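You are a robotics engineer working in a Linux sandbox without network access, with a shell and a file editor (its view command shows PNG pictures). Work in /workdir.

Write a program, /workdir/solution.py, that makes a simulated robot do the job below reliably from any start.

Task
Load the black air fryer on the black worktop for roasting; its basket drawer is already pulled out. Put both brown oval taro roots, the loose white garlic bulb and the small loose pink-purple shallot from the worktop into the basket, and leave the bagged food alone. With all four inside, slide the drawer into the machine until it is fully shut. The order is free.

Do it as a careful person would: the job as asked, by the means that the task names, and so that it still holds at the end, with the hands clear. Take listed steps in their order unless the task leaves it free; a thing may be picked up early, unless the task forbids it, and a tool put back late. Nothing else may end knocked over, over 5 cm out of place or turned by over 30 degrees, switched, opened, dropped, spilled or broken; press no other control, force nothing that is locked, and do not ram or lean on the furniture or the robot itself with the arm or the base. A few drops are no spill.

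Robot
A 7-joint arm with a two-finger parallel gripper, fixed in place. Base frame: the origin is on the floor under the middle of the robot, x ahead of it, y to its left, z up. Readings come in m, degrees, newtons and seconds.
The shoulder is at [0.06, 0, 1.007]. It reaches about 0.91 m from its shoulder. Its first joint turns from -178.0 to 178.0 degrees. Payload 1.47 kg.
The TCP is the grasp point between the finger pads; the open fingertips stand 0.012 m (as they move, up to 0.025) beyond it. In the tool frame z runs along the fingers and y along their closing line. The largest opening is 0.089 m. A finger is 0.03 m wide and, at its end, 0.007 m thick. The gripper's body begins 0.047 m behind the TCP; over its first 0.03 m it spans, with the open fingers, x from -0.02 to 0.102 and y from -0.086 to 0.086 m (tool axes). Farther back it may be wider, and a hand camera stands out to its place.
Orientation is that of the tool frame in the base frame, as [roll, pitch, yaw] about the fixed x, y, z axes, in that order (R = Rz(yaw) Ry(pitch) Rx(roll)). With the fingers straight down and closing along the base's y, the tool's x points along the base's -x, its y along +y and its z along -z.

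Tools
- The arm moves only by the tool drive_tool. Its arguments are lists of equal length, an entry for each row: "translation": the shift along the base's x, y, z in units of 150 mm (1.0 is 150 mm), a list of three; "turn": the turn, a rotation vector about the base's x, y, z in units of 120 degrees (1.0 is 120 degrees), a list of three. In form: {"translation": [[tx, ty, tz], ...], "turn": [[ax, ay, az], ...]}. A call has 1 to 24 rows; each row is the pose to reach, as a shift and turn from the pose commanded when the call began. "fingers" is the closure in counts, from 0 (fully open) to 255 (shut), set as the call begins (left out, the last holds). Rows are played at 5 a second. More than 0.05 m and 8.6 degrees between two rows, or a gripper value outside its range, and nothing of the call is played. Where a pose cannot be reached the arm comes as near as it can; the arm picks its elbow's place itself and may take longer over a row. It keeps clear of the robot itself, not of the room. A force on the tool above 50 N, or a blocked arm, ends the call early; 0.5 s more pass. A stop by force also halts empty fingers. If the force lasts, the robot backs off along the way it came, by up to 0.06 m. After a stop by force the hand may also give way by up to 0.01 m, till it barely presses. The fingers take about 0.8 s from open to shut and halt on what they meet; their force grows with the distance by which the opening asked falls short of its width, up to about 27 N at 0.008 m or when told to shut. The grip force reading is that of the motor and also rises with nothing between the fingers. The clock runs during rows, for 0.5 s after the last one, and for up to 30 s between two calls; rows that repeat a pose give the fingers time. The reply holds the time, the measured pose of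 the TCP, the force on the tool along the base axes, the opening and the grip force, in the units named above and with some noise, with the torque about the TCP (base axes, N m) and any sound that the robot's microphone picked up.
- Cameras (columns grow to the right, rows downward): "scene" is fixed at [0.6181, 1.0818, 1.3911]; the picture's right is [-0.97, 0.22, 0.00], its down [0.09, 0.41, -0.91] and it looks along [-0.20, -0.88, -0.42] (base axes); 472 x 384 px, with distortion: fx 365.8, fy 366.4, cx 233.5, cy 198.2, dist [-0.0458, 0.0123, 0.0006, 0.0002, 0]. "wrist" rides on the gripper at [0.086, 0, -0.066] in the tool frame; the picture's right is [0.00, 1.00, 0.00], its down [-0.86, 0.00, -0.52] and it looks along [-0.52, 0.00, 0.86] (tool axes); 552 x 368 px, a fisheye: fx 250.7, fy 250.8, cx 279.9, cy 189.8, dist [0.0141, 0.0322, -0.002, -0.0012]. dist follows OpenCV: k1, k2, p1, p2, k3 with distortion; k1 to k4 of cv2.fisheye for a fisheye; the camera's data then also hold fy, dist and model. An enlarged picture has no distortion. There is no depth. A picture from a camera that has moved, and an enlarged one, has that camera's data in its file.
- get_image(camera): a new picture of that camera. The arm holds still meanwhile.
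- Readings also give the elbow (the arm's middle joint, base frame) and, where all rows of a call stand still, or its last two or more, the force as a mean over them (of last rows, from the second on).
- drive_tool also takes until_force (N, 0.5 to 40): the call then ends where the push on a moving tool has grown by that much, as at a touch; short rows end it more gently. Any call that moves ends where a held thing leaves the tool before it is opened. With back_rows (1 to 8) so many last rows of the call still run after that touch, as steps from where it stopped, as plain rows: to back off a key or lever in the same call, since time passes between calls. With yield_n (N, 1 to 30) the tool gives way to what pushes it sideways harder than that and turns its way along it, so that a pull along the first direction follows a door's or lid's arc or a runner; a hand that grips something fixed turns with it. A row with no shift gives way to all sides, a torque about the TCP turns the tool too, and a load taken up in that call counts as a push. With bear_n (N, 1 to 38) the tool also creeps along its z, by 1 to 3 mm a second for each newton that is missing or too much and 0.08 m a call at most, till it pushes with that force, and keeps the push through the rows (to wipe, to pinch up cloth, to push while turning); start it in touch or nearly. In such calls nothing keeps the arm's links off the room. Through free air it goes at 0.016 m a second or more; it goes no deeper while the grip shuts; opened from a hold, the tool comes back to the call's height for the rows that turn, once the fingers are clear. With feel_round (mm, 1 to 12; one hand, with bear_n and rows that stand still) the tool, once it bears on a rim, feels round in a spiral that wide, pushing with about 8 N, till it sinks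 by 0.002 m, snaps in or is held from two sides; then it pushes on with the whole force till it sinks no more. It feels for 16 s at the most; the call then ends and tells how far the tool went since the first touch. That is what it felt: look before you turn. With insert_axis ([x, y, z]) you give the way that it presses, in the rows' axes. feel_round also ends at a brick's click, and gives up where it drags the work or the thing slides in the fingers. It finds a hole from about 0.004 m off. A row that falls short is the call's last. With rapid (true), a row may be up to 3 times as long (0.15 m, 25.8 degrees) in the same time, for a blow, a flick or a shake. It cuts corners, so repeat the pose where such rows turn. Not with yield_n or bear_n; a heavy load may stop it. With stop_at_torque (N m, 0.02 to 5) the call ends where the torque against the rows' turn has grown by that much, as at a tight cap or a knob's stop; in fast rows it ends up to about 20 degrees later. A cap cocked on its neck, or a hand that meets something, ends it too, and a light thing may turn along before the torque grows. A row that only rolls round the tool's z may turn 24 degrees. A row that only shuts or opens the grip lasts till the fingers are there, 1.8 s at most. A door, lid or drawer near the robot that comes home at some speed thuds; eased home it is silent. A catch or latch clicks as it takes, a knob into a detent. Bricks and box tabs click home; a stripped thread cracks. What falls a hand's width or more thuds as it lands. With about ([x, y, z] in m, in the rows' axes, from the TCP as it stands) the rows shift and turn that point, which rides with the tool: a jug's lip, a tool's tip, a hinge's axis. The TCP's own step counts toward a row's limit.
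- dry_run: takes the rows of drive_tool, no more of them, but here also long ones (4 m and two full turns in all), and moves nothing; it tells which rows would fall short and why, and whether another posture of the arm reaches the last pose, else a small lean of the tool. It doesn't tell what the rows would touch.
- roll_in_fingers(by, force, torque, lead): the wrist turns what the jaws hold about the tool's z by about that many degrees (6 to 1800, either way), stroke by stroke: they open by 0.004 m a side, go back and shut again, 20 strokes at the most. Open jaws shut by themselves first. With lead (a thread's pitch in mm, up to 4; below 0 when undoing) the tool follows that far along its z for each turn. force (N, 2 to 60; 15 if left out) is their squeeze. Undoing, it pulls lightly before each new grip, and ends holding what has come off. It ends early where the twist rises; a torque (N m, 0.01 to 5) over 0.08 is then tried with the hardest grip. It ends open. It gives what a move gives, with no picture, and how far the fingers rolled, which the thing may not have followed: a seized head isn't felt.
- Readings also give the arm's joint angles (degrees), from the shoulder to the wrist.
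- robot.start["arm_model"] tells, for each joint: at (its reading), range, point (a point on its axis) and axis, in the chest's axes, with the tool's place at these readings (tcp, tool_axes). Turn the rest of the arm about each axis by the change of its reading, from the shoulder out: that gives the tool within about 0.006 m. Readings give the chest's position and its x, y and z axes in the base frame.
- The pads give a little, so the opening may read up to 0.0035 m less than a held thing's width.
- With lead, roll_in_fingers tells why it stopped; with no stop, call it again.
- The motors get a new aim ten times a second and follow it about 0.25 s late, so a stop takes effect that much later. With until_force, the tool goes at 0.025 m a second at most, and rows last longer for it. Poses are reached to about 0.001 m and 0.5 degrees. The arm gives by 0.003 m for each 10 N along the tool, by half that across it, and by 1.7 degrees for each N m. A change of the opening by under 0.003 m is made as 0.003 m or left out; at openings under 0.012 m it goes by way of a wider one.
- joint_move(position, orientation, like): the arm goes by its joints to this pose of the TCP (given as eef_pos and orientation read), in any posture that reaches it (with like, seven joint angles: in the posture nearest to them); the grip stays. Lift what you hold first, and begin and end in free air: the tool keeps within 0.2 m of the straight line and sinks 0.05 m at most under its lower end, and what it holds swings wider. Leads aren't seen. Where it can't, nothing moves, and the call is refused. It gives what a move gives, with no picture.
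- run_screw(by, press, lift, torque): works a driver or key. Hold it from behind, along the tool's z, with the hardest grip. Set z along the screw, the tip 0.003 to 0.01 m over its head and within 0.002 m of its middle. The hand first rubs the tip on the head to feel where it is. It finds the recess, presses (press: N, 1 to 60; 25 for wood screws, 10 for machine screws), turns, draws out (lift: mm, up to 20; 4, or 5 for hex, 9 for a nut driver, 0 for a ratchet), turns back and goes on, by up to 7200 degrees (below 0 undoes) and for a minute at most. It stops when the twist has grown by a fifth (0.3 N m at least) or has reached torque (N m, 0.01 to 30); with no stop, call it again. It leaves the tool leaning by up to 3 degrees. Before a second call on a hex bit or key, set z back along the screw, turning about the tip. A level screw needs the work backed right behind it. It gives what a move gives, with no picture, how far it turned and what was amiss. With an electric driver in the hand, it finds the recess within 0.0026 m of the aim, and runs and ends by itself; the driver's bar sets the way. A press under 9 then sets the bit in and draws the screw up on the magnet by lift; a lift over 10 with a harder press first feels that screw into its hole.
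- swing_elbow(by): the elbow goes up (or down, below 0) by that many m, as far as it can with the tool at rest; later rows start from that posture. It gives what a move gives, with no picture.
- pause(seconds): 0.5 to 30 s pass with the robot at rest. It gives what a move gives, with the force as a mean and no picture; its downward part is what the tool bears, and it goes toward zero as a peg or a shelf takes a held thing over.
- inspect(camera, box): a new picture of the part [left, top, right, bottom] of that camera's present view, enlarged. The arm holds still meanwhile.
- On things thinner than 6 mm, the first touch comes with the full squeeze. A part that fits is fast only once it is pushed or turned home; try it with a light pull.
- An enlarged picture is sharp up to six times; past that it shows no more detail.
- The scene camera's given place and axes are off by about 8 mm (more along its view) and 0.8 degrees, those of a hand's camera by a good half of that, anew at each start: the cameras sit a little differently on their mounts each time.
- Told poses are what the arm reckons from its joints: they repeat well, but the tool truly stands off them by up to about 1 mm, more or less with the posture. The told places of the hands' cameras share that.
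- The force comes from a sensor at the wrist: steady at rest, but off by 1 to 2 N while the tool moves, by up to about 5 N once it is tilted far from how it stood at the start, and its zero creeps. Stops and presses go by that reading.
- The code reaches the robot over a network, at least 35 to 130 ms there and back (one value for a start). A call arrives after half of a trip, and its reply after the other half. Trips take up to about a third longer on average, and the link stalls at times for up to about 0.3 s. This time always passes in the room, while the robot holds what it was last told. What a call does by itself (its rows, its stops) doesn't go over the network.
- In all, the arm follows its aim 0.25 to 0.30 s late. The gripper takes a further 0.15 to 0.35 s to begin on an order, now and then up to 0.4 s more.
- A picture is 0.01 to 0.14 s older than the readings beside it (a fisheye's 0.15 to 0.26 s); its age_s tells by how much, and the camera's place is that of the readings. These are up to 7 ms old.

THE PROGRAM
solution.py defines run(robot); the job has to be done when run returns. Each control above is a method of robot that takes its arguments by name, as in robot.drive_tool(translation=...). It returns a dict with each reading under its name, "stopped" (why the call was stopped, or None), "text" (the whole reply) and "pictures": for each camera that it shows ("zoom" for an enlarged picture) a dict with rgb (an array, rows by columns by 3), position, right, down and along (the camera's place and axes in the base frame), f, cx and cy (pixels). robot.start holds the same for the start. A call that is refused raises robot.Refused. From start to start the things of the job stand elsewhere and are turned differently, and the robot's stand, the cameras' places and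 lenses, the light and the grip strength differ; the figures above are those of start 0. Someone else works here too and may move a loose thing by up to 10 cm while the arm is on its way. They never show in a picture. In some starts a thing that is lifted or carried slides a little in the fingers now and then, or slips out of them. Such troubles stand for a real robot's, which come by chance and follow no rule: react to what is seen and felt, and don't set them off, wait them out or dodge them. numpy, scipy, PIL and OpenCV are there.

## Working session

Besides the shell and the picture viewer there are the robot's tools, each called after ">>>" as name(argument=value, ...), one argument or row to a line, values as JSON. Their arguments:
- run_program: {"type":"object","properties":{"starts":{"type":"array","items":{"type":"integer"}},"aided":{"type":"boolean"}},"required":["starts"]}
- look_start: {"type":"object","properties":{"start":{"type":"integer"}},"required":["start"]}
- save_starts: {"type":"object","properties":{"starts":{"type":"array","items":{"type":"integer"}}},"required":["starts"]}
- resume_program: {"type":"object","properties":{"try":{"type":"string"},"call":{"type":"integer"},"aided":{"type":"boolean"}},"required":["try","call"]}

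Start 0 reads:
t: 0.0
eef_pos: [0.2105, 0.2417, 1.3002]
orientation: [180.0, 0.0, -180.0]
force: [0.0, 0.0, 0.0]
wrist_torque: [0.0, 0.0, 0.0]
finger_gap: 0.0889
finger_force: 0.1
joint angles: [57.6, -18.3, 0.3, 76.7, 0.1, 121.6, -122.0]
elbow: [0.0372, -0.036, 1.302]
chest position: [-0.0002, -0.0, 1.0071]
chest axes: [[1.0, -0.0002, 0.0], [0.0002, 1.0, 0.0], [0.0, 0.0, 1.0]]
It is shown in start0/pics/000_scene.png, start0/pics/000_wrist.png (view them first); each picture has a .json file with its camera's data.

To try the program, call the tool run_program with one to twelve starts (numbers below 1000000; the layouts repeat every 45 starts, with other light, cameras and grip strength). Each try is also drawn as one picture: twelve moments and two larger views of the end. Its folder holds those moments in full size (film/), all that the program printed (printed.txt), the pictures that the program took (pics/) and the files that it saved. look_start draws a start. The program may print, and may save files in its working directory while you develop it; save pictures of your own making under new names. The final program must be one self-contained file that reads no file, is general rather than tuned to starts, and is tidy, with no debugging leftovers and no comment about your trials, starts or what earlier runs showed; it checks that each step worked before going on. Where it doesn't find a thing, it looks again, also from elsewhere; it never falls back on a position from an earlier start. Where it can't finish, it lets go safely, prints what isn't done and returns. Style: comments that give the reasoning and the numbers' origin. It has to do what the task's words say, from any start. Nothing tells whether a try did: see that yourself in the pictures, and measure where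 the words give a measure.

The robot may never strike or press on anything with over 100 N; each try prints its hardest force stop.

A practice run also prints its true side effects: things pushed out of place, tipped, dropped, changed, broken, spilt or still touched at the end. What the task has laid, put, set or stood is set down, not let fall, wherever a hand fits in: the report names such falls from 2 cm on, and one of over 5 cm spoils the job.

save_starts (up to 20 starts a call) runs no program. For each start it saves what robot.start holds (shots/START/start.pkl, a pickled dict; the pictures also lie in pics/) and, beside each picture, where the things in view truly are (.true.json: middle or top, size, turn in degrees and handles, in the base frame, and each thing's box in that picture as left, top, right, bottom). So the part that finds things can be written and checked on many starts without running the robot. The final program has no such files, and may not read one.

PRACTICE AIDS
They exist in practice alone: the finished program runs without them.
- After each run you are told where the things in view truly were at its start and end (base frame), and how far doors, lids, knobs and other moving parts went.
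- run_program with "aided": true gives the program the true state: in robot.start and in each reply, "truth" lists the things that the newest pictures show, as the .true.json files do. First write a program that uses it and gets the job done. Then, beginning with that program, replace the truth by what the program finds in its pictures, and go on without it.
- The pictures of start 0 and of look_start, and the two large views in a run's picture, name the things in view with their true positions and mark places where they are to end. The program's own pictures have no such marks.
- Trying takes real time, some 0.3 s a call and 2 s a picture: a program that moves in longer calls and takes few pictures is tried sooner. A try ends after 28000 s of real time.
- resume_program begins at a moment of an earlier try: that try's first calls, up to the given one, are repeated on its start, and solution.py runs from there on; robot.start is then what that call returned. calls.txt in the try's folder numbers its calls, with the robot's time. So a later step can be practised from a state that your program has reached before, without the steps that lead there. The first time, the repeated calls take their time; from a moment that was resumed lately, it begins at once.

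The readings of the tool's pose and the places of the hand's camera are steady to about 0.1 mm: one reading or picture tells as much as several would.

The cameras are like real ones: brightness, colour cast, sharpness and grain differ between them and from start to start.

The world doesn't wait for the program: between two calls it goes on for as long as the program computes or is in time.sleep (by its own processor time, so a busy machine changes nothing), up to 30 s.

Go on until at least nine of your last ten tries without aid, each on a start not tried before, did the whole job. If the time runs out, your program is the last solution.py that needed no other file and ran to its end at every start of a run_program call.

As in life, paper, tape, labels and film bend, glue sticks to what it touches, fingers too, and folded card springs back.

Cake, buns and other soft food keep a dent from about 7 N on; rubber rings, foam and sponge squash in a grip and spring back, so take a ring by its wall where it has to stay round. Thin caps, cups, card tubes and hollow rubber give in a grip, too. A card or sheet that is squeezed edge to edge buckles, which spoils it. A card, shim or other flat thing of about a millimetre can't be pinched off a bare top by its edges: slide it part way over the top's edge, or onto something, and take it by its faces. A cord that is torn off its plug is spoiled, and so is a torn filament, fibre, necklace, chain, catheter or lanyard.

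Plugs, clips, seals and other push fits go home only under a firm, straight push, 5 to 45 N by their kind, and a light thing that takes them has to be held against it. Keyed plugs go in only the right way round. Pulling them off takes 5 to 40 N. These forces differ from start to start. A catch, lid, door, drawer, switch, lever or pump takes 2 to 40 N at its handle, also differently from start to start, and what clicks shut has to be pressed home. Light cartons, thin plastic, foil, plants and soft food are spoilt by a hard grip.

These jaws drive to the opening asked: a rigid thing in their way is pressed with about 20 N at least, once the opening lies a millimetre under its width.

```bash
cd /workdir; ls -laR . | head -50; cat start0/pics/*.json; nproc; free -g; python3 -c "import cv2, scipy, numpy; print(cv2.__version__, scipy.__version__, numpy.__version__)"
```

```text
.:
total 16
drwxr-xr-x  4 agent agent 4096 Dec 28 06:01 .
drwxr-xr-x 22 root  root  4096 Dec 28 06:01 ..
drwxr-xr-x  2 agent agent 4096 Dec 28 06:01 pics
drwxr-xr-x  3 agent agent 4096 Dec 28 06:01 start0

./pics:
total 8
drwxr-xr-x 2 agent agent 4096 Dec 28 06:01 .
drwxr-xr-x 4 agent agent 4096 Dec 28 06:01 ..

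./start0:
total 12
drwxr-xr-x 3 agent agent 4096 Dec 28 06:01 .
drwxr-xr-x 4 agent agent 4096 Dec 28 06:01 ..
drwxr-xr-x 2 agent agent 4096 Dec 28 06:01 pics

./start0/pics:
total 584
drwxr-xr-x 2 agent agent   4096 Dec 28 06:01 .
drwxr-xr-x 3 agent agent   4096 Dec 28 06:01 ..
-rw-r--r-- 1 agent agent    275 Jan  1  1970 000_scene.json
-rw-r--r-- 1 agent agent 262007 Jan  1  1970 000_scene.png
-rw-r--r-- 1 agent agent    266 Jan  1  1970 000_wrist.json
-rw-r--r-- 1 agent agent 317126 Jan  1  1970 000_wrist.png
{"position": [0.6181, 1.0818, 1.3911], "right": [-0.975, 0.2221, 0.0], "down": [0.0942, 0.4133, -0.9057], "along": [-0.2012, -0.8831, -0.4239], "f": 365.8, "cx": 233.5, "cy": 198.2, "fy": 366.4, "dist": [-0.0458, 0.0123, 0.0006, 0.0002, 0], "model": "radial", "age_s": 0.098}{"position": [0.1243, 0.2427, 1.366], "right": [-0.0006, 1.0, 0.0005], "down": [0.856, 0.0003, 0.517], "along": [0.517, 0.0006, -0.856], "f": 250.7, "cx": 279.9, "cy": 189.8, "fy": 250.8, "dist": [0.0141, 0.0322, -0.002, -0.0012], "model": "fisheye", "age_s": 0.206}2
               total        used        free      shared  buff/cache   available
Mem:               3           0           3           0           0           3
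Swap:              0           0           0
4.12.0 1.16.1 2.3.5
```

View /workdir/start0/pics/000_scene.png

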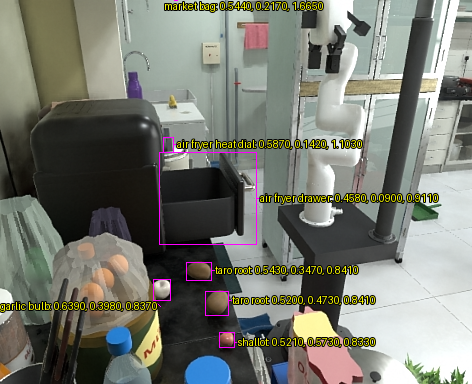

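View /workdir/start0/pics/000_wrist.png

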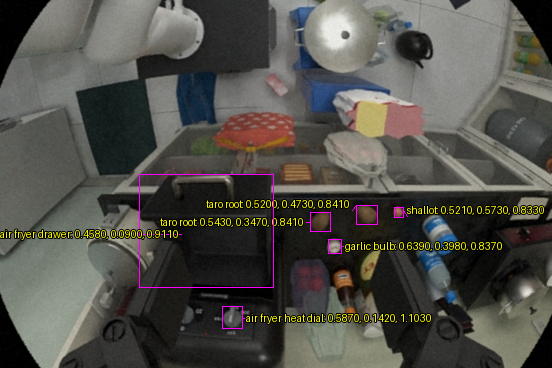

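>>> save_starts(
  starts=[0,1,2,3,4,5,6,7,8,9,10,11,12,13,14,15,16,17,18,19],
)

```text
shots/0: start.pkl, pics/000_scene.true.json, pics/000_wrist.true.json
shots/1: start.pkl, pics/000_scene.true.json, pics/000_wrist.true.json
shots/2: start.pkl, pics/000_scene.true.json, pics/000_wrist.true.json
shots/3: start.pkl, pics/000_scene.true.json, pics/000_wrist.true.json
shots/4: start.pkl, pics/000_scene.true.json, pics/000_wrist.true.json
shots/5: start.pkl, pics/000_scene.true.json, pics/000_wrist.true.json
shots/6: start.pkl, pics/000_scene.true.json, pics/000_wrist.true.json
shots/7: start.pkl, pics/000_scene.true.json, pics/000_wrist.true.json
shots/8: start.pkl, pics/000_scene.true.json, pics/000_wrist.true.json
shots/9: start.pkl, pics/000_scene.true.json, pics/000_wrist.true.json
shots/10: start.pkl, pics/000_scene.true.json, pics/000_wrist.true.json
shots/11: start.pkl, pics/000_scene.true.json, pics/000_wrist.true.json
shots/12: start.pkl, pics/000_scene.true.json, pics/000_wrist.true.json
shots/13: start.pkl, pics/000_scene.true.json, pics/000_wrist.true.json
shots/14: start.pkl, pics/000_scene.true.json, pics/000_wrist.true.json
shots/15: start.pkl, pics/000_scene.true.json, pics/000_wrist.true.json
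shots/16: start.pkl, pics/000_scene.true.json, pics/000_wrist.true.json
shots/17: start.pkl, pics/000_scene.true.json, pics/000_wrist.true.json
shots/18: start.pkl, pics/000_scene.true.json, pics/000_wrist.true.json
shots/19: start.pkl, pics/000_scene.true.json, pics/000_wrist.true.json
```

>>> look_start(
  start=1,
)

```text
t: 0.0
eef_pos: [0.3055, 0.2434, 1.2433]
orientation: [-180.0, 0.0, 180.0]
force: [0.0, 0.0, 0.0]
wrist_torque: [0.0, 0.0, 0.0]
finger_gap: 0.0889
finger_force: 0.0
joint angles: [44.8, -15.4, 0.0, 86.0, 0.0, 109.4, -135.2]
elbow: [0.041, -0.019, 1.303]
chest position: [0.0002, -0.0, 1.007]
chest axes: [[1.0, 0.0004, 0.0], [-0.0004, 1.0, 0.0], [0.0, 0.0, 1.0]]
pictures: runs/002_start1/pics/000_scene.png, runs/002_start1/pics/000_wrist.png
```

>>> save_starts(
  starts=[20,21,22,23,24,25,26,27,28,29,30,31,32,33,34,35,36,37,38,39],
)

```text
shots/20: start.pkl, pics/000_scene.true.json, pics/000_wrist.true.json
shots/21: start.pkl, pics/000_scene.true.json, pics/000_wrist.true.json
shots/22: start.pkl, pics/000_scene.true.json, pics/000_wrist.true.json
shots/23: start.pkl, pics/000_scene.true.json, pics/000_wrist.true.json
shots/24: start.pkl, pics/000_scene.true.json, pics/000_wrist.true.json
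shots/25: start.pkl, pics/000_scene.true.json, pics/000_wrist.true.json
shots/26: start.pkl, pics/000_scene.true.json, pics/000_wrist.true.json
shots/27: start.pkl, pics/000_scene.true.json, pics/000_wrist.true.json
shots/28: start.pkl, pics/000_scene.true.json, pics/000_wrist.true.json
shots/29: start.pkl, pics/000_scene.true.json, pics/000_wrist.true.json
shots/30: start.pkl, pics/000_scene.true.json, pics/000_wrist.true.json
shots/31: start.pkl, pics/000_scene.true.json, pics/000_wrist.true.json
shots/32: start.pkl, pics/000_scene.true.json, pics/000_wrist.true.json
shots/33: start.pkl, pics/000_scene.true.json, pics/000_wrist.true.json
shots/34: start.pkl, pics/000_scene.true.json, pics/000_wrist.true.json
shots/35: start.pkl, pics/000_scene.true.json, pics/000_wrist.true.json
shots/36: start.pkl, pics/000_scene.true.json, pics/000_wrist.true.json
shots/37: start.pkl, pics/000_scene.true.json, pics/000_wrist.true.json
shots/38: start.pkl, pics/000_scene.true.json, pics/000_wrist.true.json
shots/39: start.pkl, pics/000_scene.true.json, pics/000_wrist.true.json
```

```bash
cd /workdir; cat shots/0/pics/*.true.json; python3 -c "
import pickle
d=pickle.load(open('shots/0/start.pkl','rb'))
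for k,v in d.items():
    if k=='pictures':
        for c,p in v.items(): print(c,{a:(b if a!='rgb' else b.shape) for a,b in p.items()})
    else: print(k,v)
"; ls -R shots/0 runs
```

```text
{"time_s": 0.0, "things": [{"name": "taro root", "centre": [0.543, 0.347, 0.841], "size": [0.064, 0.046, 0.042], "yaw": -30.0, "tilt": 0, "foot_top_z": [0.82, 0.862], "box": [186, 262, 211, 280]}, {"name": "taro root", "centre": [0.52, 0.473, 0.841], "size": [0.064, 0.046, 0.042], "yaw": -119.0, "tilt": 0, "foot_top_z": [0.82, 0.862], "box": [205, 291, 228, 315]}, {"name": "garlic bulb", "centre": [0.639, 0.398, 0.837], "size": [0.046, 0.046, 0.034], "yaw": 73.0, "tilt": 0, "foot_top_z": [0.82, 0.854], "box": [153, 279, 170, 300]}, {"name": "shallot", "centre": [0.521, 0.573, 0.833], "size": [0.032, 0.028, 0.026], "yaw": -141.0, "tilt": 0, "foot_top_z": [0.82, 0.846], "box": [219, 332, 234, 347]}, {"name": "air fryer drawer", "centre": [0.458, 0.09, 0.911], "handles": [[0.348, 0.09, 0.955]], "moves": "slides", "axis": [-1.0, 0.0, 0.0], "now": 0.2, "shut_open": [0.0, 0.2], "box": [159, 152, 256, 244]}, {"name": "air fryer heat dial", "centre": [0.587, 0.142, 1.103], "handles": [[0.58, 0.142, 1.103]], "moves": "turns", "axis": [1.0, 0.0, 0.0], "pivot": [0.596, 0.142, 1.103], "now": 0.0, "shut_open": [0.0, 230.0], "box": [163, 137, 173, 152]}, {"name": "market bag", "centre": [0.544, 0.217, 1.665], "size": [0.209, 0.085, 0.441], "yaw": -90.0, "tilt": 0, "foot_top_z": [1.445, 1.886], "box": [164, -5, 190, -2]}]}{"time_s": 0.0, "things": [{"name": "taro root", "centre": [0.543, 0.347, 0.841], "size": [0.064, 0.046, 0.042], "yaw": -30.0, "tilt": 0, "foot_top_z": [0.82, 0.862], "box": [310, 212, 330, 231]}, {"name": "taro root", "centre": [0.52, 0.473, 0.841], "size": [0.064, 0.046, 0.042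], "yaw": -119.0, "tilt": 0, "foot_top_z": [0.82, 0.862], "box": [356, 205, 377, 224]}, {"name": "garlic bulb", "centre": [0.639, 0.398, 0.837], "size": [0.046, 0.046, 0.034], "yaw": 73.0, "tilt": 0, "foot_top_z": [0.82, 0.854], "box": [328, 239, 341, 253]}, {"name": "shallot", "centre": [0.521, 0.573, 0.833], "size": [0.032, 0.028, 0.026], "yaw": -141.0, "tilt": 0, "foot_top_z": [0.82, 0.846], "box": [394, 207, 403, 217]}, {"name": "air fryer drawer", "centre": [0.458, 0.09, 0.911], "handles": [[0.348, 0.09, 0.955]], "moves": "slides", "axis": [-1.0, 0.0, 0.0], "now": 0.2, "shut_open": [0.0, 0.2], "box": [139, 174, 273, 287]}, {"name": "air fryer heat dial", "centre": [0.587, 0.142, 1.103], "handles": [[0.58, 0.142, 1.103]], "moves": "turns", "axis": [1.0, 0.0, 0.0], "pivot": [0.596, 0.142, 1.103], "now": 0.0, "shut_open": [0.0, 230.0], "box": [222, 306, 242, 328]}, {"name": "market bag", "centre": [0.544, 0.217, 1.665], "size": [0.209, 0.085, 0.441], "yaw": -90.0, "tilt": 0, "foot_top_z": [1.445, 1.886]}]}stopped None
text t: 0.0
eef_pos: [0.2105, 0.2417, 1.3002]
orientation: [180.0, 0.0, -180.0]
force: [0.0, 0.0, 0.0]
wrist_torque: [0.0, 0.0, 0.0]
finger_gap: 0.0889
finger_force: 0.1
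joint angles: [57.6, -18.3, 0.3, 76.7, 0.1, 121.6, -122.0]
elbow: [0.0372, -0.036, 1.302]
chest position: [-0.0002, -0.0, 1.0071]
chest axes: [[1.0, -0.0002, 0.0], [0.0002, 1.0, 0.0], [0.0, 0.0, 1.0]]
t 0.0
eef_pos [0.2105, 0.2417, 1.3002]
orientation [180.0, 0.0, -180.0]
force [0.0, 0.0, 0.0]
wrist_torque [0.0, 0.0, 0.0]
finger_gap 0.0889
finger_force 0.1
joint angles [57.6, -18.3, 0.3, 76.7, 0.1, 121.6, -122.0]
elbow [0.0372, -0.036, 1.302]
chest position [-0.0002, -0.0, 1.0071]
chest axes [[1.0, -0.0002, 0.0], [0.0002, 1.0, 0.0], [0.0, 0.0, 1.0]]
scene {'position': array([0.6181, 1.0818, 1.3911]), 'right': array([-0.975 ,  0.2221,  0.    ]), 'down': array([ 0.0942,  0.4133, -0.9057]), 'along': array([-0.2012, -0.8831, -0.4239]), 'f': 365.8, 'cx': 233.5, 'cy': 198.2, 'fy': 366.4, 'dist': array([-0.0458,  0.0123,  0.0006,  0.0002,  0.    ]), 'model': 'radial', 'age_s': 0.098, 'rgb': (384, 472, 3)}
wrist {'position': array([0.1243, 0.2427, 1.366 ]), 'right': array([-6.e-04,  1.e+00,  5.e-04]), 'down': array([8.56e-01, 3.00e-04, 5.17e-01]), 'along': array([ 5.17e-01,  6.00e-04, -8.56e-01]), 'f': 250.7, 'cx': 279.9, 'cy': 189.8, 'fy': 250.8, 'dist': array([ 0.0141,  0.0322, -0.002 , -0.0012]), 'model': 'fisheye', 'age_s': 0.206, 'rgb': (368, 552, 3)}
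arm_model {'at': [57.57, -18.34, 0.35, 76.73, 0.13, 121.62, -122.03], 'range': [[-175.0, 175.0], [-116.0, 118.0], [-175.0, 175.0], [-3.0, 181.0], [-175.0, 175.0], [-95.0, 178.0], [-175.0, 175.0]], 'point': [[0.06, 0.0, 0.0], [0.06, 0.0, 0.0], [0.0106, -0.0778, 0.2781], [0.037, -0.0356, 0.2946], [0.17, 0.1774, 0.5401], [0.17, 0.1774, 0.5401], [0.2103, 0.2418, 0.4431]], 'axis': [[0.0, 0.0, 1.0], [-0.8441, 0.5363, 0.0], [-0.1687, -0.2656, 0.9492], [-0.8471, 0.5314, -0.0019], [0.4517, 0.722, 0.5241], [-0.8478, 0.5304, 0.0001], [-0.0002, -0.0001, -1.0]], 'slides': [False, False, False, False, False, False, False], 'tcp': [0.2103, 0.2418, 0.2933], 'tool_axes': [[-1.0, 0.0001, 0.0002], [0.0001, 1.0, -0.0001], [-0.0002, -0.0001, -1.0]]}
runs:
002_start1

runs/002_start1:
pics

runs/002_start1/pics:
000_scene.json
000_scene.png
000_wrist.json
000_wrist.png

shots/0:
pics
start.pkl

shots/0/pics:
000_scene.json
000_scene.png
000_scene.true.json
000_wrist.json
000_wrist.png
000_wrist.true.json
```

>>> save_starts(
  starts=[40,41,42,43,44],
)

```text
shots/40: start.pkl, pics/000_scene.true.json, pics/000_wrist.true.json
shots/41: start.pkl, pics/000_scene.true.json, pics/000_wrist.true.json
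shots/42: start.pkl, pics/000_scene.true.json, pics/000_wrist.true.json
shots/43: start.pkl, pics/000_scene.true.json, pics/000_wrist.true.json
shots/44: start.pkl, pics/000_scene.true.json, pics/000_wrist.true.json
```

```bash
cd /workdir; cat > summ.py <<'E'
import pickle,json,sys,numpy as np
for s in range(40):
    d=pickle.load(open(f'shots/{s}/start.pkl','rb'))
    T={}
    th=[]
    for c in ('scene','wrist'):
        for t in json.load(open(f'shots/{s}/pics/000_{c}.true.json'))['things']:
            if not any(t['name']==u['name'] and t['centre']==u['centre'] for u in th): th.append(t)
    print(s,'eef',d['eef_pos'],d['orientation'],'scene',d['pictures']['scene']['position'], 'chest', d['chest position'][2])
    o=''
    for t in th:
        if 'size' in t: o+=f"  {t['name'][:6]} {t['centre']} {t['size']} {t['yaw']:.0f}\n"
        else: o+=f"  {t['name'][10:]} {t['centre']} {t['handles']} {t['axis']} {t['now']}\n"
    if s<8: print(o)
E
python3 summ.py
```

```text
0 eef [0.2105, 0.2417, 1.3002] [180.0, 0.0, -180.0] scene [0.6181 1.0818 1.3911] chest 1.0071
  taro r [0.543, 0.347, 0.841] [0.064, 0.046, 0.042] -30
  taro r [0.52, 0.473, 0.841] [0.064, 0.046, 0.042] -119
  garlic [0.639, 0.398, 0.837] [0.046, 0.046, 0.034] 73
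  shallo [0.521, 0.573, 0.833] [0.032, 0.028, 0.026] -141
  drawer [0.458, 0.09, 0.911] [[0.348, 0.09, 0.955]] [-1.0, 0.0, 0.0] 0.2
  heat dial [0.587, 0.142, 1.103] [[0.58, 0.142, 1.103]] [1.0, 0.0, 0.0] 0.0
  market [0.544, 0.217, 1.665] [0.209, 0.085, 0.441] -90
Traceback (most recent call last):
  File "/workdir/summ.py", line 8, in <module>
    if not any(t['name']==u['name'] and t['centre']==u['centre'] for u in th): th.append(t)
           ~~~^^^^^^^^^^^^^^^^^^^^^^^^^^^^^^^^^^^^^^^^^^^^^^^^^^^^^^^^^^^^^^^
  File "/workdir/summ.py", line 8, in <genexpr>
    if not any(t['name']==u['name'] and t['centre']==u['centre'] for u in th): th.append(t)
                                        ~^^^^^^^^^^
KeyError: 'centre'
```

```bash
cd /workdir; cat shots/1/pics/*.true.json; echo; cat > summ.py <<'E'
import pickle,json,sys,numpy as np
def things(s):
    th=[]
    for c in ('scene','wrist'):
        for t in json.load(open(f'shots/{s}/pics/000_{c}.true.json'))['things']:
            if not any(t['name']==u['name'] and t.get('centre')==u.get('centre') for u in th): th.append(t)
    return th
if __name__=='__main__':
  for s in range(45):
    d=pickle.load(open(f'shots/{s}/start.pkl','rb'))
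    th=things(s)
    print(s,'eef',d['eef_pos'],d['orientation'],'scene',d['pictures']['scene']['position'], 'chest', d['chest position'][2])
    o=''
    for t in th:
        if 'size' in t: o+=f"  {t['name'][:6]} {t.get('centre')} {t['size']} {t['yaw']:.0f};"
        elif 'handles' in t: o+=f"  {t['name'][10:]} {t['centre']} {t['handles']} {t['axis']} {t['now']};"
        else: o+=str(t)
    if s<10: print(o)
E
python3 summ.py
```

```text
{"time_s": 0.0, "things": [{"name": "taro root", "centre": [0.066, 0.641, 0.841], "size": [0.064, 0.046, 0.042], "yaw": -46.0, "tilt": 0, "foot_top_z": [0.82, 0.862], "box": [182, 301, 206, 327]}, {"name": "air fryer basket", "top": [0.247, 0.446, 0.848], "size": [0.22, 0.22], "yaw": -45.0}, {"name": "taro root", "centre": [0.012, 0.694, 0.841], "size": [0.064, 0.046, 0.042], "yaw": 47.0, "tilt": 0, "foot_top_z": [0.82, 0.862], "box": [169, 326, 204, 352]}, {"name": "garlic bulb", "centre": [0.109, 0.535, 0.837], "size": [0.046, 0.046, 0.034], "yaw": -48.0, "tilt": 0, "foot_top_z": [0.82, 0.854], "box": [212, 277, 232, 294]}, {"name": "shallot", "centre": [0.133, 0.692, 0.833], "size": [0.032, 0.028, 0.026], "yaw": -172.0, "tilt": 0, "foot_top_z": [0.82, 0.846], "box": [148, 302, 162, 317]}, {"name": "air fryer drawer", "centre": [0.189, 0.388, 0.911], "handles": [[0.112, 0.31, 0.955]], "moves": "slides", "axis": [-0.71, -0.71, 0.0], "now": 0.2, "shut_open": [0.0, 0.2], "box": [171, 175, 296, 278]}, {"name": "air fryer timer dial", "centre": [0.318, 0.442, 1.103], "handles": [[0.312, 0.437, 1.103]], "moves": "turns", "axis": [0.71, 0.71, 0.0], "pivot": [0.324, 0.448, 1.103], "now": 0.0, "shut_open": [0.0, 240.0], "box": [195, 140, 205, 155]}, {"name": "air fryer heat dial", "centre": [0.244, 0.516, 1.103], "handles": [[0.239, 0.511,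 1.103]], "moves": "turns", "axis": [0.71, 0.71, 0.0], "pivot": [0.25, 0.522, 1.103], "now": 0.0, "shut_open": [0.0, 230.0], "box": [186, 149, 198, 165]}, {"name": "rice cooker lid", "centre": [0.5, 0.271, 1.004], "size": [0.172, 0.172, 0.047], "yaw": -45.0, "tilt": 0, "foot_top_z": [0.981, 1.028], "handles": [[0.5, 0.271, 1.026]], "box": [195, 153, 236, 174]}, {"name": "rice cooker lever", "centre": [0.411, 0.182, 0.891], "handles": [[0.41, 0.181, 0.896]], "moves": "slides", "axis": [0.0, 0.0, -1.0], "now": -0.0, "shut_open": [0.0, 0.016]}, {"name": "rice cooker pot", "centre": [0.5, 0.271, 0.923], "size": [0.166, 0.166, 0.125], "yaw": -45.0, "tilt": 0, "foot_top_z": [0.86, 0.985], "box": [196, 167, 237, 178]}, {"name": "rice cooker", "centre": [0.496, 0.267, 0.895], "size": [0.236, 0.212, 0.15], "yaw": -45.0, "tilt": 0, "foot_top_z": [0.82, 0.97], "box": [196, 168, 245, 191]}, {"name": "air fryer", "centre": [0.395, 0.593, 1.01], "size": [0.324, 0.303, 0.38], "yaw": -45.0, "tilt": 0, "foot_top_z": [0.82, 1.2], "box": [40, 105, 198, 283]}, {"name": "rice cooker plug", "centre": [0.655, 0.299, 1.02], "size": [0.036, 0.04, 0.043], "yaw": -135.0, "tilt": 90, "foot_top_z": [1.0, 1.04]}, {"name": "peach cloth", "centre": [0.653, 0.47, 1.156], "corners": [[0.784, 0.482, 1.154], [0.622, 0.594, 1.154], [0.535, 0.467, 1.116], [0.701, 0.348, 1.138]], "top_z": 1.172, "own_corners": [[0.535, 0.467, 1.116], [0.701, 0.348, 1.138], [0.784, 0.482, 1.154], [0.622, 0.594, 1.154]], "lies_open": 0.86}, {"name": "basket lid", "centre": [0.672, 0.467, 1.138], "size": [0.24, 0.24, 0.036], "yaw": -45.0, "tilt": 0, "foot_top_z": [1.12, 1.156]}]}{"time_s": 0.0, "things": [{"name": "taro root", "centre": [0.066, 0.641, 0.841], "size": [0.064, 0.046, 0.042], "yaw": -46.0, "tilt": 0, "foot_top_z":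 [0.82, 0.862], "box": [456, -15, 499, 27]}, {"name": "air fryer basket", "top": [0.247, 0.446, 0.848], "size": [0.22, 0.22], "yaw": -45.0}, {"name": "taro root", "centre": [0.012, 0.694, 0.841], "size": [0.064, 0.046, 0.042], "yaw": 47.0, "tilt": 0, "foot_top_z": [0.82, 0.862], "box": [477, -36, 518, 9]}, {"name": "garlic bulb", "centre": [0.109, 0.535, 0.837], "size": [0.046, 0.046, 0.034], "yaw": -48.0, "tilt": 0, "foot_top_z": [0.82, 0.854]}, {"name": "shallot", "centre": [0.133, 0.692, 0.833], "size": [0.032, 0.028, 0.026], "yaw": -172.0, "tilt": 0, "foot_top_z": [0.82, 0.846], "box": [480, 32, 497, 52]}, {"name": "air fryer drawer", "centre": [0.189, 0.388, 0.911], "handles": [[0.112, 0.31, 0.955]], "moves": "slides", "axis": [-0.71, -0.71, 0.0], "now": 0.2, "shut_open": [0.0, 0.2], "box": [282, -81, 503, 185]}, {"name": "air fryer timer dial", "centre": [0.318, 0.442, 1.103], "handles": [[0.312, 0.437, 1.103]], "moves": "turns", "axis": [0.71, 0.71, 0.0], "pivot": [0.324, 0.448, 1.103], "now": 0.0, "shut_open": [0.0, 240.0], "box": [444, 155, 478, 191]}, {"name": "air fryer heat dial", "centre": [0.244, 0.516, 1.103], "handles": [[0.239, 0.511, 1.103]], "moves": "turns", "axis": [0.71, 0.71, 0.0], "pivot": [0.25, 0.522, 1.103], "now": 0.0, "shut_open": [0.0, 230.0], "box": [504, 98, 542, 137]}, {"name": "rice cooker lid", "centre": [0.5, 0.271, 1.004], "size": [0.172, 0.172, 0.047], "yaw": -45.0, "tilt": 0, "foot_top_z": [0.981, 1.028], "handles": [[0.5, 0.271, 1.026]], "box": [244, 192, 345, 268]}, {"name": "rice cooker lever", "centre": [0.411, 0.182, 0.891], "handles": [[0.41, 0.181, 0.896]], "moves": "slides", "axis": [0.0, 0.0, -1.0], "now": -0.0, "shut_open": [0.0, 0.016], "box": [235, 153, 257, 174]}, {"name": "rice cooker pot", "centre": [0.5, 0.271, 0.923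], "size": [0.166, 0.166, 0.125], "yaw": -45.0, "tilt": 0, "foot_top_z": [0.86, 0.985], "box": [243, 186, 345, 243]}, {"name": "rice cooker", "centre": [0.496, 0.267, 0.895], "size": [0.236, 0.212, 0.15], "yaw": -45.0, "tilt": 0, "foot_top_z": [0.82, 0.97], "box": [236, 150, 351, 258]}, {"name": "air fryer", "centre": [0.395, 0.593, 1.01], "size": [0.324, 0.303, 0.38], "yaw": -45.0, "tilt": 0, "foot_top_z": [0.82, 1.2], "box": [339, 30, 572, 365]}, {"name": "rice cooker plug", "centre": [0.655, 0.299, 1.02], "size": [0.036, 0.04, 0.043], "yaw": -135.0, "tilt": 90, "foot_top_z": [1.0, 1.04], "box": [300, 284, 321, 313]}, {"name": "peach cloth", "centre": [0.653, 0.47, 1.156], "corners": [[0.784, 0.482, 1.154], [0.622, 0.594, 1.154], [0.535, 0.467, 1.116], [0.701, 0.348, 1.138]], "top_z": 1.172, "own_corners": [[0.535, 0.467, 1.116], [0.701, 0.348, 1.138], [0.784, 0.482, 1.154], [0.622, 0.594, 1.154]], "lies_open": 0.86, "box": [332, 292, 474, 380]}, {"name": "basket lid", "centre": [0.672, 0.467, 1.138], "size": [0.24, 0.24, 0.036], "yaw": -45.0, "tilt": 0, "foot_top_z": [1.12, 1.156], "box": [331, 303, 455, 380]}]}
0 eef [0.2105, 0.2417, 1.3002] [180.0, 0.0, -180.0] scene [0.6181 1.0818 1.3911] chest 1.0071
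  taro r [0.543, 0.347, 0.841] [0.064, 0.046, 0.042] -30;  taro r [0.52, 0.473, 0.841] [0.064, 0.046, 0.042] -119;  garlic [0.639, 0.398, 0.837] [0.046, 0.046, 0.034] 73;  shallo [0.521, 0.573, 0.833] [0.032, 0.028, 0.026] -141;  drawer [0.458, 0.09, 0.911] [[0.348, 0.09, 0.955]] [-1.0, 0.0, 0.0] 0.2;  heat dial [0.587, 0.142, 1.103] [[0.58, 0.142, 1.103]] [1.0, 0.0, 0.0] 0.0;  market [0.544, 0.217, 1.665] [0.209, 0.085, 0.441] -90;
1 eef [0.3055, 0.2434, 1.2433] [-180.0, 0.0, 180.0] scene [-0.4438  0.9713  1.2968] chest 1.007
  taro r [0.066, 0.641, 0.841] [0.064, 0.046, 0.042] -46;  air fr None [0.22, 0.22] -45;  taro r [0.012, 0.694, 0.841] [0.064, 0.046, 0.042] 47;  garlic [0.109, 0.535, 0.837] [0.046, 0.046, 0.034] -48;  shallo [0.133, 0.692, 0.833] [0.032, 0.028, 0.026] -172;  drawer [0.189, 0.388, 0.911] [[0.112, 0.31, 0.955]] [-0.71, -0.71, 0.0] 0.2;  timer dial [0.318, 0.442, 1.103] [[0.312, 0.437, 1.103]] [0.71, 0.71, 0.0] 0.0;  heat dial [0.244, 0.516, 1.103] [[0.239, 0.511, 1.103]] [0.71, 0.71, 0.0] 0.0;  rice c [0.5, 0.271, 1.004] [0.172, 0.172, 0.047] -45;  r lever [0.411, 0.182, 0.891] [[0.41, 0.181, 0.896]] [0.0, 0.0, -1.0] -0.0;  rice c [0.5, 0.271, 0.923] [0.166, 0.166, 0.125] -45;  rice c [0.496, 0.267, 0.895] [0.236, 0.212, 0.15] -45;  air fr [0.395, 0.593, 1.01] [0.324, 0.303, 0.38] -45;  rice c [0.655, 0.299, 1.02] [0.036, 0.04, 0.043] -135;{'name': 'peach cloth', 'centre': [0.653, 0.47, 1.156], 'corners': [[0.784, 0.482, 1.154], [0.622, 0.594, 1.154], [0.535, 0.467, 1.116], [0.701, 0.348, 1.138]], 'top_z': 1.172, 'own_corners': [[0.535, 0.467, 1.116], [0.701, 0.348, 1.138], [0.784, 0.482, 1.154], [0.622, 0.594, 1.154]], 'lies_open': 0.86}  basket [0.672, 0.467, 1.138] [0.24, 0.24, 0.036] -45;
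2 eef [-0.0076, 0.3652, 1.2234] [-180.0, 0.0, -179.9] scene [-0.5448  0.9674  1.3648] chest 1.0069
  taro r [0.15, 0.666, 0.841] [0.064, 0.046, 0.042] 148;  taro r [0.013, 0.753, 0.841] [0.064, 0.046, 0.042] -171;  garlic [0.106, 0.771, 0.837] [0.046, 0.046, 0.034] 53;  shallo [0.138, 0.588, 0.833] [0.032, 0.028, 0.026] -45;  drawer [0.225, 0.423, 0.911] [[0.147, 0.345, 0.955]] [-0.71, -0.71, 0.0] 0.2;  heat dial [0.279, 0.551, 1.103] [[0.274, 0.546, 1.103]] [0.71, 0.71, 0.0] 0.0;  timer dial [0.353, 0.478, 1.103] [[0.348, 0.472, 1.103]] [0.71, 0.71, 0.0] 0.0;
3 eef [0.3078, 0.0884, 1.317] [-179.9, -0.1, 179.9] scene [0.4686 1.2988 1.5509] chest 1.007
  taro r [0.52, 0.33, 0.841] [0.064, 0.046, 0.042] -90;  air fr None [0.22, 0.22] -90;  taro r [0.539, 0.427, 0.841] [0.064, 0.046, 0.042] 155;  garlic [0.591, 0.334, 0.837] [0.046, 0.046, 0.034] 136;  shallo [0.547, 0.232, 0.833] [0.032, 0.028, 0.026] -144;  drawer [0.458, 0.09, 0.911] [[0.348, 0.09, 0.955]] [-1.0, 0.0, 0.0] 0.2;  timer dial [0.587, 0.038, 1.103] [[0.58, 0.038, 1.103]] [1.0, 0.0, 0.0] 0.0;  heat dial [0.587, 0.142, 1.103] [[0.58, 0.142, 1.103]] [1.0, 0.0, 0.0] 0.0;  market [0.544, 0.217, 1.665] [0.209, 0.085, 0.441] -90;
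4 eef [-0.0104, 0.4006, 1.2356] [180.0, 0.0, -180.0] scene [-0.4773  1.0113  1.4116] chest 1.0069
  taro r [0.074, 0.656, 0.841] [0.064, 0.046, 0.042] 97;  air fr None [0.22, 0.22] -45;  taro r [-0.016, 0.743, 0.841] [0.064, 0.046, 0.042] 17;  garlic [0.12, 0.551, 0.837] [0.046, 0.046, 0.034] -103;  shallo [0.006, 0.632, 0.833] [0.032, 0.028, 0.026] -45;  drawer [0.225, 0.352, 0.911] [[0.147, 0.274, 0.955]] [-0.71, -0.71, 0.0] 0.2;  heat dial [0.28, 0.48, 1.103] [[0.274, 0.475, 1.103]] [0.71, 0.71, 0.0] 0.0;  timer dial [0.353, 0.407, 1.103] [[0.348, 0.402, 1.103]] [0.71, 0.71, 0.0] 0.0;  market [0.196, 0.503, 1.665] [0.209, 0.085, 0.441] -45;
5 eef [0.295, 0.1241, 1.3156] [180.0, 0.0, 179.9] scene [0.1444 1.4162 1.5266] chest 1.007
  taro r [0.464, 0.382, 0.841] [0.064, 0.046, 0.042] -178;  air fr None [0.22, 0.22] -90;  taro r [0.563, 0.326, 0.841] [0.064, 0.046, 0.042] -133;  garlic [0.59, 0.413, 0.837] [0.046, 0.046, 0.034] -116;  shallo [0.545, 0.63, 0.833] [0.032, 0.028, 0.026] -159;  drawer [0.421, 0.09, 0.911] [[0.311, 0.09, 0.955]] [-1.0, 0.0, 0.0] 0.1874;  heat dial [0.537, 0.142, 1.103] [[0.53, 0.142, 1.103]] [1.0, 0.0, 0.0] 0.0;  timer dial [0.537, 0.038, 1.103] [[0.53, 0.038, 1.103]] [1.0, 0.0, 0.0] 0.0;  market [0.494, 0.217, 1.665] [0.209, 0.085, 0.441] -90;
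6 eef [0.2997, 0.1141, 1.3227] [180.0, 0.0, 179.8] scene [0.6658 1.1181 1.3772] chest 1.0069
  taro r [0.522, 0.285, 0.841] [0.064, 0.046, 0.042] -63;  air fr None [0.22, 0.22] -90;  taro r [0.529, 0.615, 0.841] [0.064, 0.046, 0.042] 80;  garlic [0.633, 0.315, 0.837] [0.046, 0.046, 0.034] -106;  shallo [0.518, 0.522, 0.833] [0.032, 0.028, 0.026] 179;  drawer [0.458, 0.09, 0.911] [[0.348, 0.09, 0.955]] [-1.0, 0.0, 0.0] 0.2;  heat dial [0.587, 0.142, 1.103] [[0.58, 0.142, 1.103]] [1.0, 0.0, 0.0] 0.0;  timer dial [0.587, 0.038, 1.103] [[0.58, 0.038, 1.103]] [1.0, 0.0, 0.0] 0.0;  market [0.544, 0.217, 1.665] [0.209, 0.085, 0.441] -90;
7 eef [0.1548, 0.2805, 1.2805] [-179.9, 0.1, 179.8] scene [0.417  1.1354 1.4211] chest 1.0069
  taro r [0.523, 0.31, 0.841] [0.064, 0.046, 0.042] -57;  taro r [0.558, 0.589, 0.841] [0.064, 0.046, 0.042] -159;  garlic [0.628, 0.369, 0.837] [0.046, 0.046, 0.034] 40;  shallo [0.579, 0.462, 0.833] [0.032, 0.028, 0.026] -38;  drawer [0.458, 0.09, 0.911] [[0.348, 0.09, 0.955]] [-1.0, 0.0, 0.0] 0.2;
8 eef [0.1122, 0.3001, 1.3026] [180.0, 0.0, 180.0] scene [0.1596 1.1646 1.3445] chest 1.0069
  taro r [0.531, 0.515, 0.841] [0.064, 0.046, 0.042] -1;  taro r [0.542, 0.615, 0.841] [0.064, 0.046, 0.042] 76;  garlic [0.612, 0.333, 0.837] [0.046, 0.046, 0.034] -9;  shallo [0.64, 0.409, 0.833] [0.032, 0.028, 0.026] -24;  drawer [0.458, 0.09, 0.911] [[0.348, 0.09, 0.955]] [-1.0, 0.0, 0.0] 0.2;
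9 eef [0.2419, 0.2093, 1.308] [-180.0, 0.1, 180.0] scene [0.3919 0.9833 1.4265] chest 1.0071
  taro r [0.592, 0.266, 0.841] [0.064, 0.046, 0.042] 1;  taro r [0.665, 0.418, 0.841] [0.064, 0.046, 0.042] -97;  garlic [0.671, 0.321, 0.837] [0.046, 0.046, 0.034] 168;  shallo [0.726, 0.439, 0.833] [0.032, 0.028, 0.026] 73;  drawer [0.508, 0.09, 0.911] [[0.398, 0.09, 0.955]] [-1.0, 0.0, 0.0] 0.2;  market [0.594, 0.217, 1.665] [0.209, 0.085, 0.441] -90;
10 eef [0.2099, 0.3003, 1.2793] [-179.9, 0.2, 179.8] scene [0.2439 1.0948 1.319 ] chest 1.0071
11 eef [0.2845, 0.1471, 1.2815] [180.0, 0.0, 180.0] scene [0.5242 1.0614 1.376 ] chest 1.0071
12 eef [0.3194, 0.0184, 1.3143] [-179.9, 0.0, -180.0] scene [0.4148 1.059  1.374 ] chest 1.0069
13 eef [-0.0607, 0.3863, 1.2232] [-179.9, 0.1, -180.0] scene [-0.3096  1.1691  1.342 ] chest 1.0069
14 eef [0.4018, 0.2066, 1.2224] [-179.9, 0.0, -179.8] scene [0.2727 1.0436 1.2814] chest 1.007
15 eef [0.135, 0.2903, 1.2913] [180.0, 0.0, 179.9] scene [-0.2805  0.901   1.2739] chest 1.007
16 eef [0.4323, 0.2304, 1.2029] [179.9, 0.0, -180.0] scene [1.28   0.3111 1.4075] chest 1.0068
17 eef [0.0859, 0.4061, 1.2025] [-180.0, 0.0, -180.0] scene [0.323  1.1558 1.3309] chest 1.007
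18 eef [0.3977, 0.0767, 1.2463] [-180.0, 0.0, 179.9] scene [1.1572 0.4693 1.3084] chest 1.0071
19 eef [0.3272, 0.2747, 1.2235] [-180.0, 0.0, -179.9] scene [0.5471 1.0801 1.4268] chest 1.0069
20 eef [0.3126, -0.0708, 1.2885] [-180.0, 0.0, -179.9] scene [1.2691 0.246  1.3993] chest 1.0068
21 eef [0.3135, 0.0654, 1.315] [-180.0, 0.1, 180.0] scene [0.5079 1.0414 1.2994] chest 1.007
22 eef [0.0562, 0.3154, 1.2867] [180.0, 0.0, 180.0] scene [0.7408 1.0426 1.4008] chest 1.0072
23 eef [0.2829, -0.1515, 1.307] [180.0, -0.2, -180.0] scene [ 1.0286 -0.7041  1.368 ] chest 1.0072
24 eef [0.2616, -0.2906, 1.2368] [179.9, 0.0, 179.9] scene [1.0835 0.5386 1.2691] chest 1.0072
25 eef [0.3881, -0.0563, 1.2263] [180.0, 0.0, 179.9] scene [0.2275 1.1355 1.2704] chest 1.0069
26 eef [0.1482, 0.327, 1.2245] [180.0, 0.0, -180.0] scene [-0.7443  1.1488  1.4988] chest 1.0069
27 eef [-0.0448, 0.3891, 1.2027] [-180.0, 0.0, 180.0] scene [-0.4773  1.0563  1.351 ] chest 1.0072
28 eef [0.3413, 0.1916, 1.2419] [-180.0, 0.0, 180.0] scene [0.1473 1.0397 1.3308] chest 1.0069
29 eef [0.2101, -0.2424, 1.2805] [179.8, 0.0, 180.0] scene [1.1863 0.413  1.3563] chest 1.0068
30 eef [0.3165, 0.05, 1.2703] [-180.0, 0.0, 180.0] scene [0.2319 1.0806 1.4043] chest 1.0072
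31 eef [0.1688, 0.3577, 1.2235] [180.0, 0.0, 180.0] scene [0.1862 1.4519 1.5063] chest 1.0069
32 eef [0.1355, 0.3673, 1.2304] [180.0, 0.0, -180.0] scene [0.2288 1.1096 1.3606] chest 1.007
33 eef [0.0862, 0.3082, 1.2858] [-180.0, 0.0, -180.0] scene [0.2983 1.1471 1.4214] chest 1.007
34 eef [0.2278, -0.2852, 1.2028] [180.0, 0.0, -180.0] scene [0.9294 0.5533 1.3492] chest 1.007
35 eef [0.27, 0.3761, 1.2031] [179.9, 0.1, 180.0] scene [0.4606 1.0934 1.409 ] chest 1.0069
36 eef [0.331, 0.2091, 1.2459] [180.0, 0.0, 180.0] scene [0.3211 1.0964 1.3172] chest 1.0069
37 eef [0.3033, 0.1035, 1.3072] [-180.0, 0.1, -180.0] scene [0.9773 0.6043 1.3662] chest 1.007
38 eef [-0.0794, 0.3865, 1.2493] [-179.2, 0.3, 178.3] scene [-0.8841  0.9928  1.5796] chest 1.007
39 eef [0.3105, -0.2491, 1.2481] [180.0, 0.0, -180.0] scene [1.1998 0.3796 1.4207] chest 1.0071
40 eef [0.3995, 0.236, 1.2338] [-180.0, 0.0, 180.0] scene [0.231  1.0012 1.4118] chest 1.007
41 eef [0.1774, -0.2667, 1.3026] [180.0, 0.0, 180.0] scene [1.0954 0.4895 1.3587] chest 1.0072
42 eef [0.3846, -0.0745, 1.2546] [-180.0, 0.0, 180.0] scene [0.4155 1.0954 1.4166] chest 1.007
43 eef [0.1944, 0.3997, 1.2031] [-180.0, 0.1, 179.7] scene [-0.3516  0.6805  1.3141] chest 1.007
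44 eef [-0.1565, 0.3557, 1.2029] [180.0, 0.0, -179.9] scene [-0.8015  1.1389  1.5719] chest 1.0072
```

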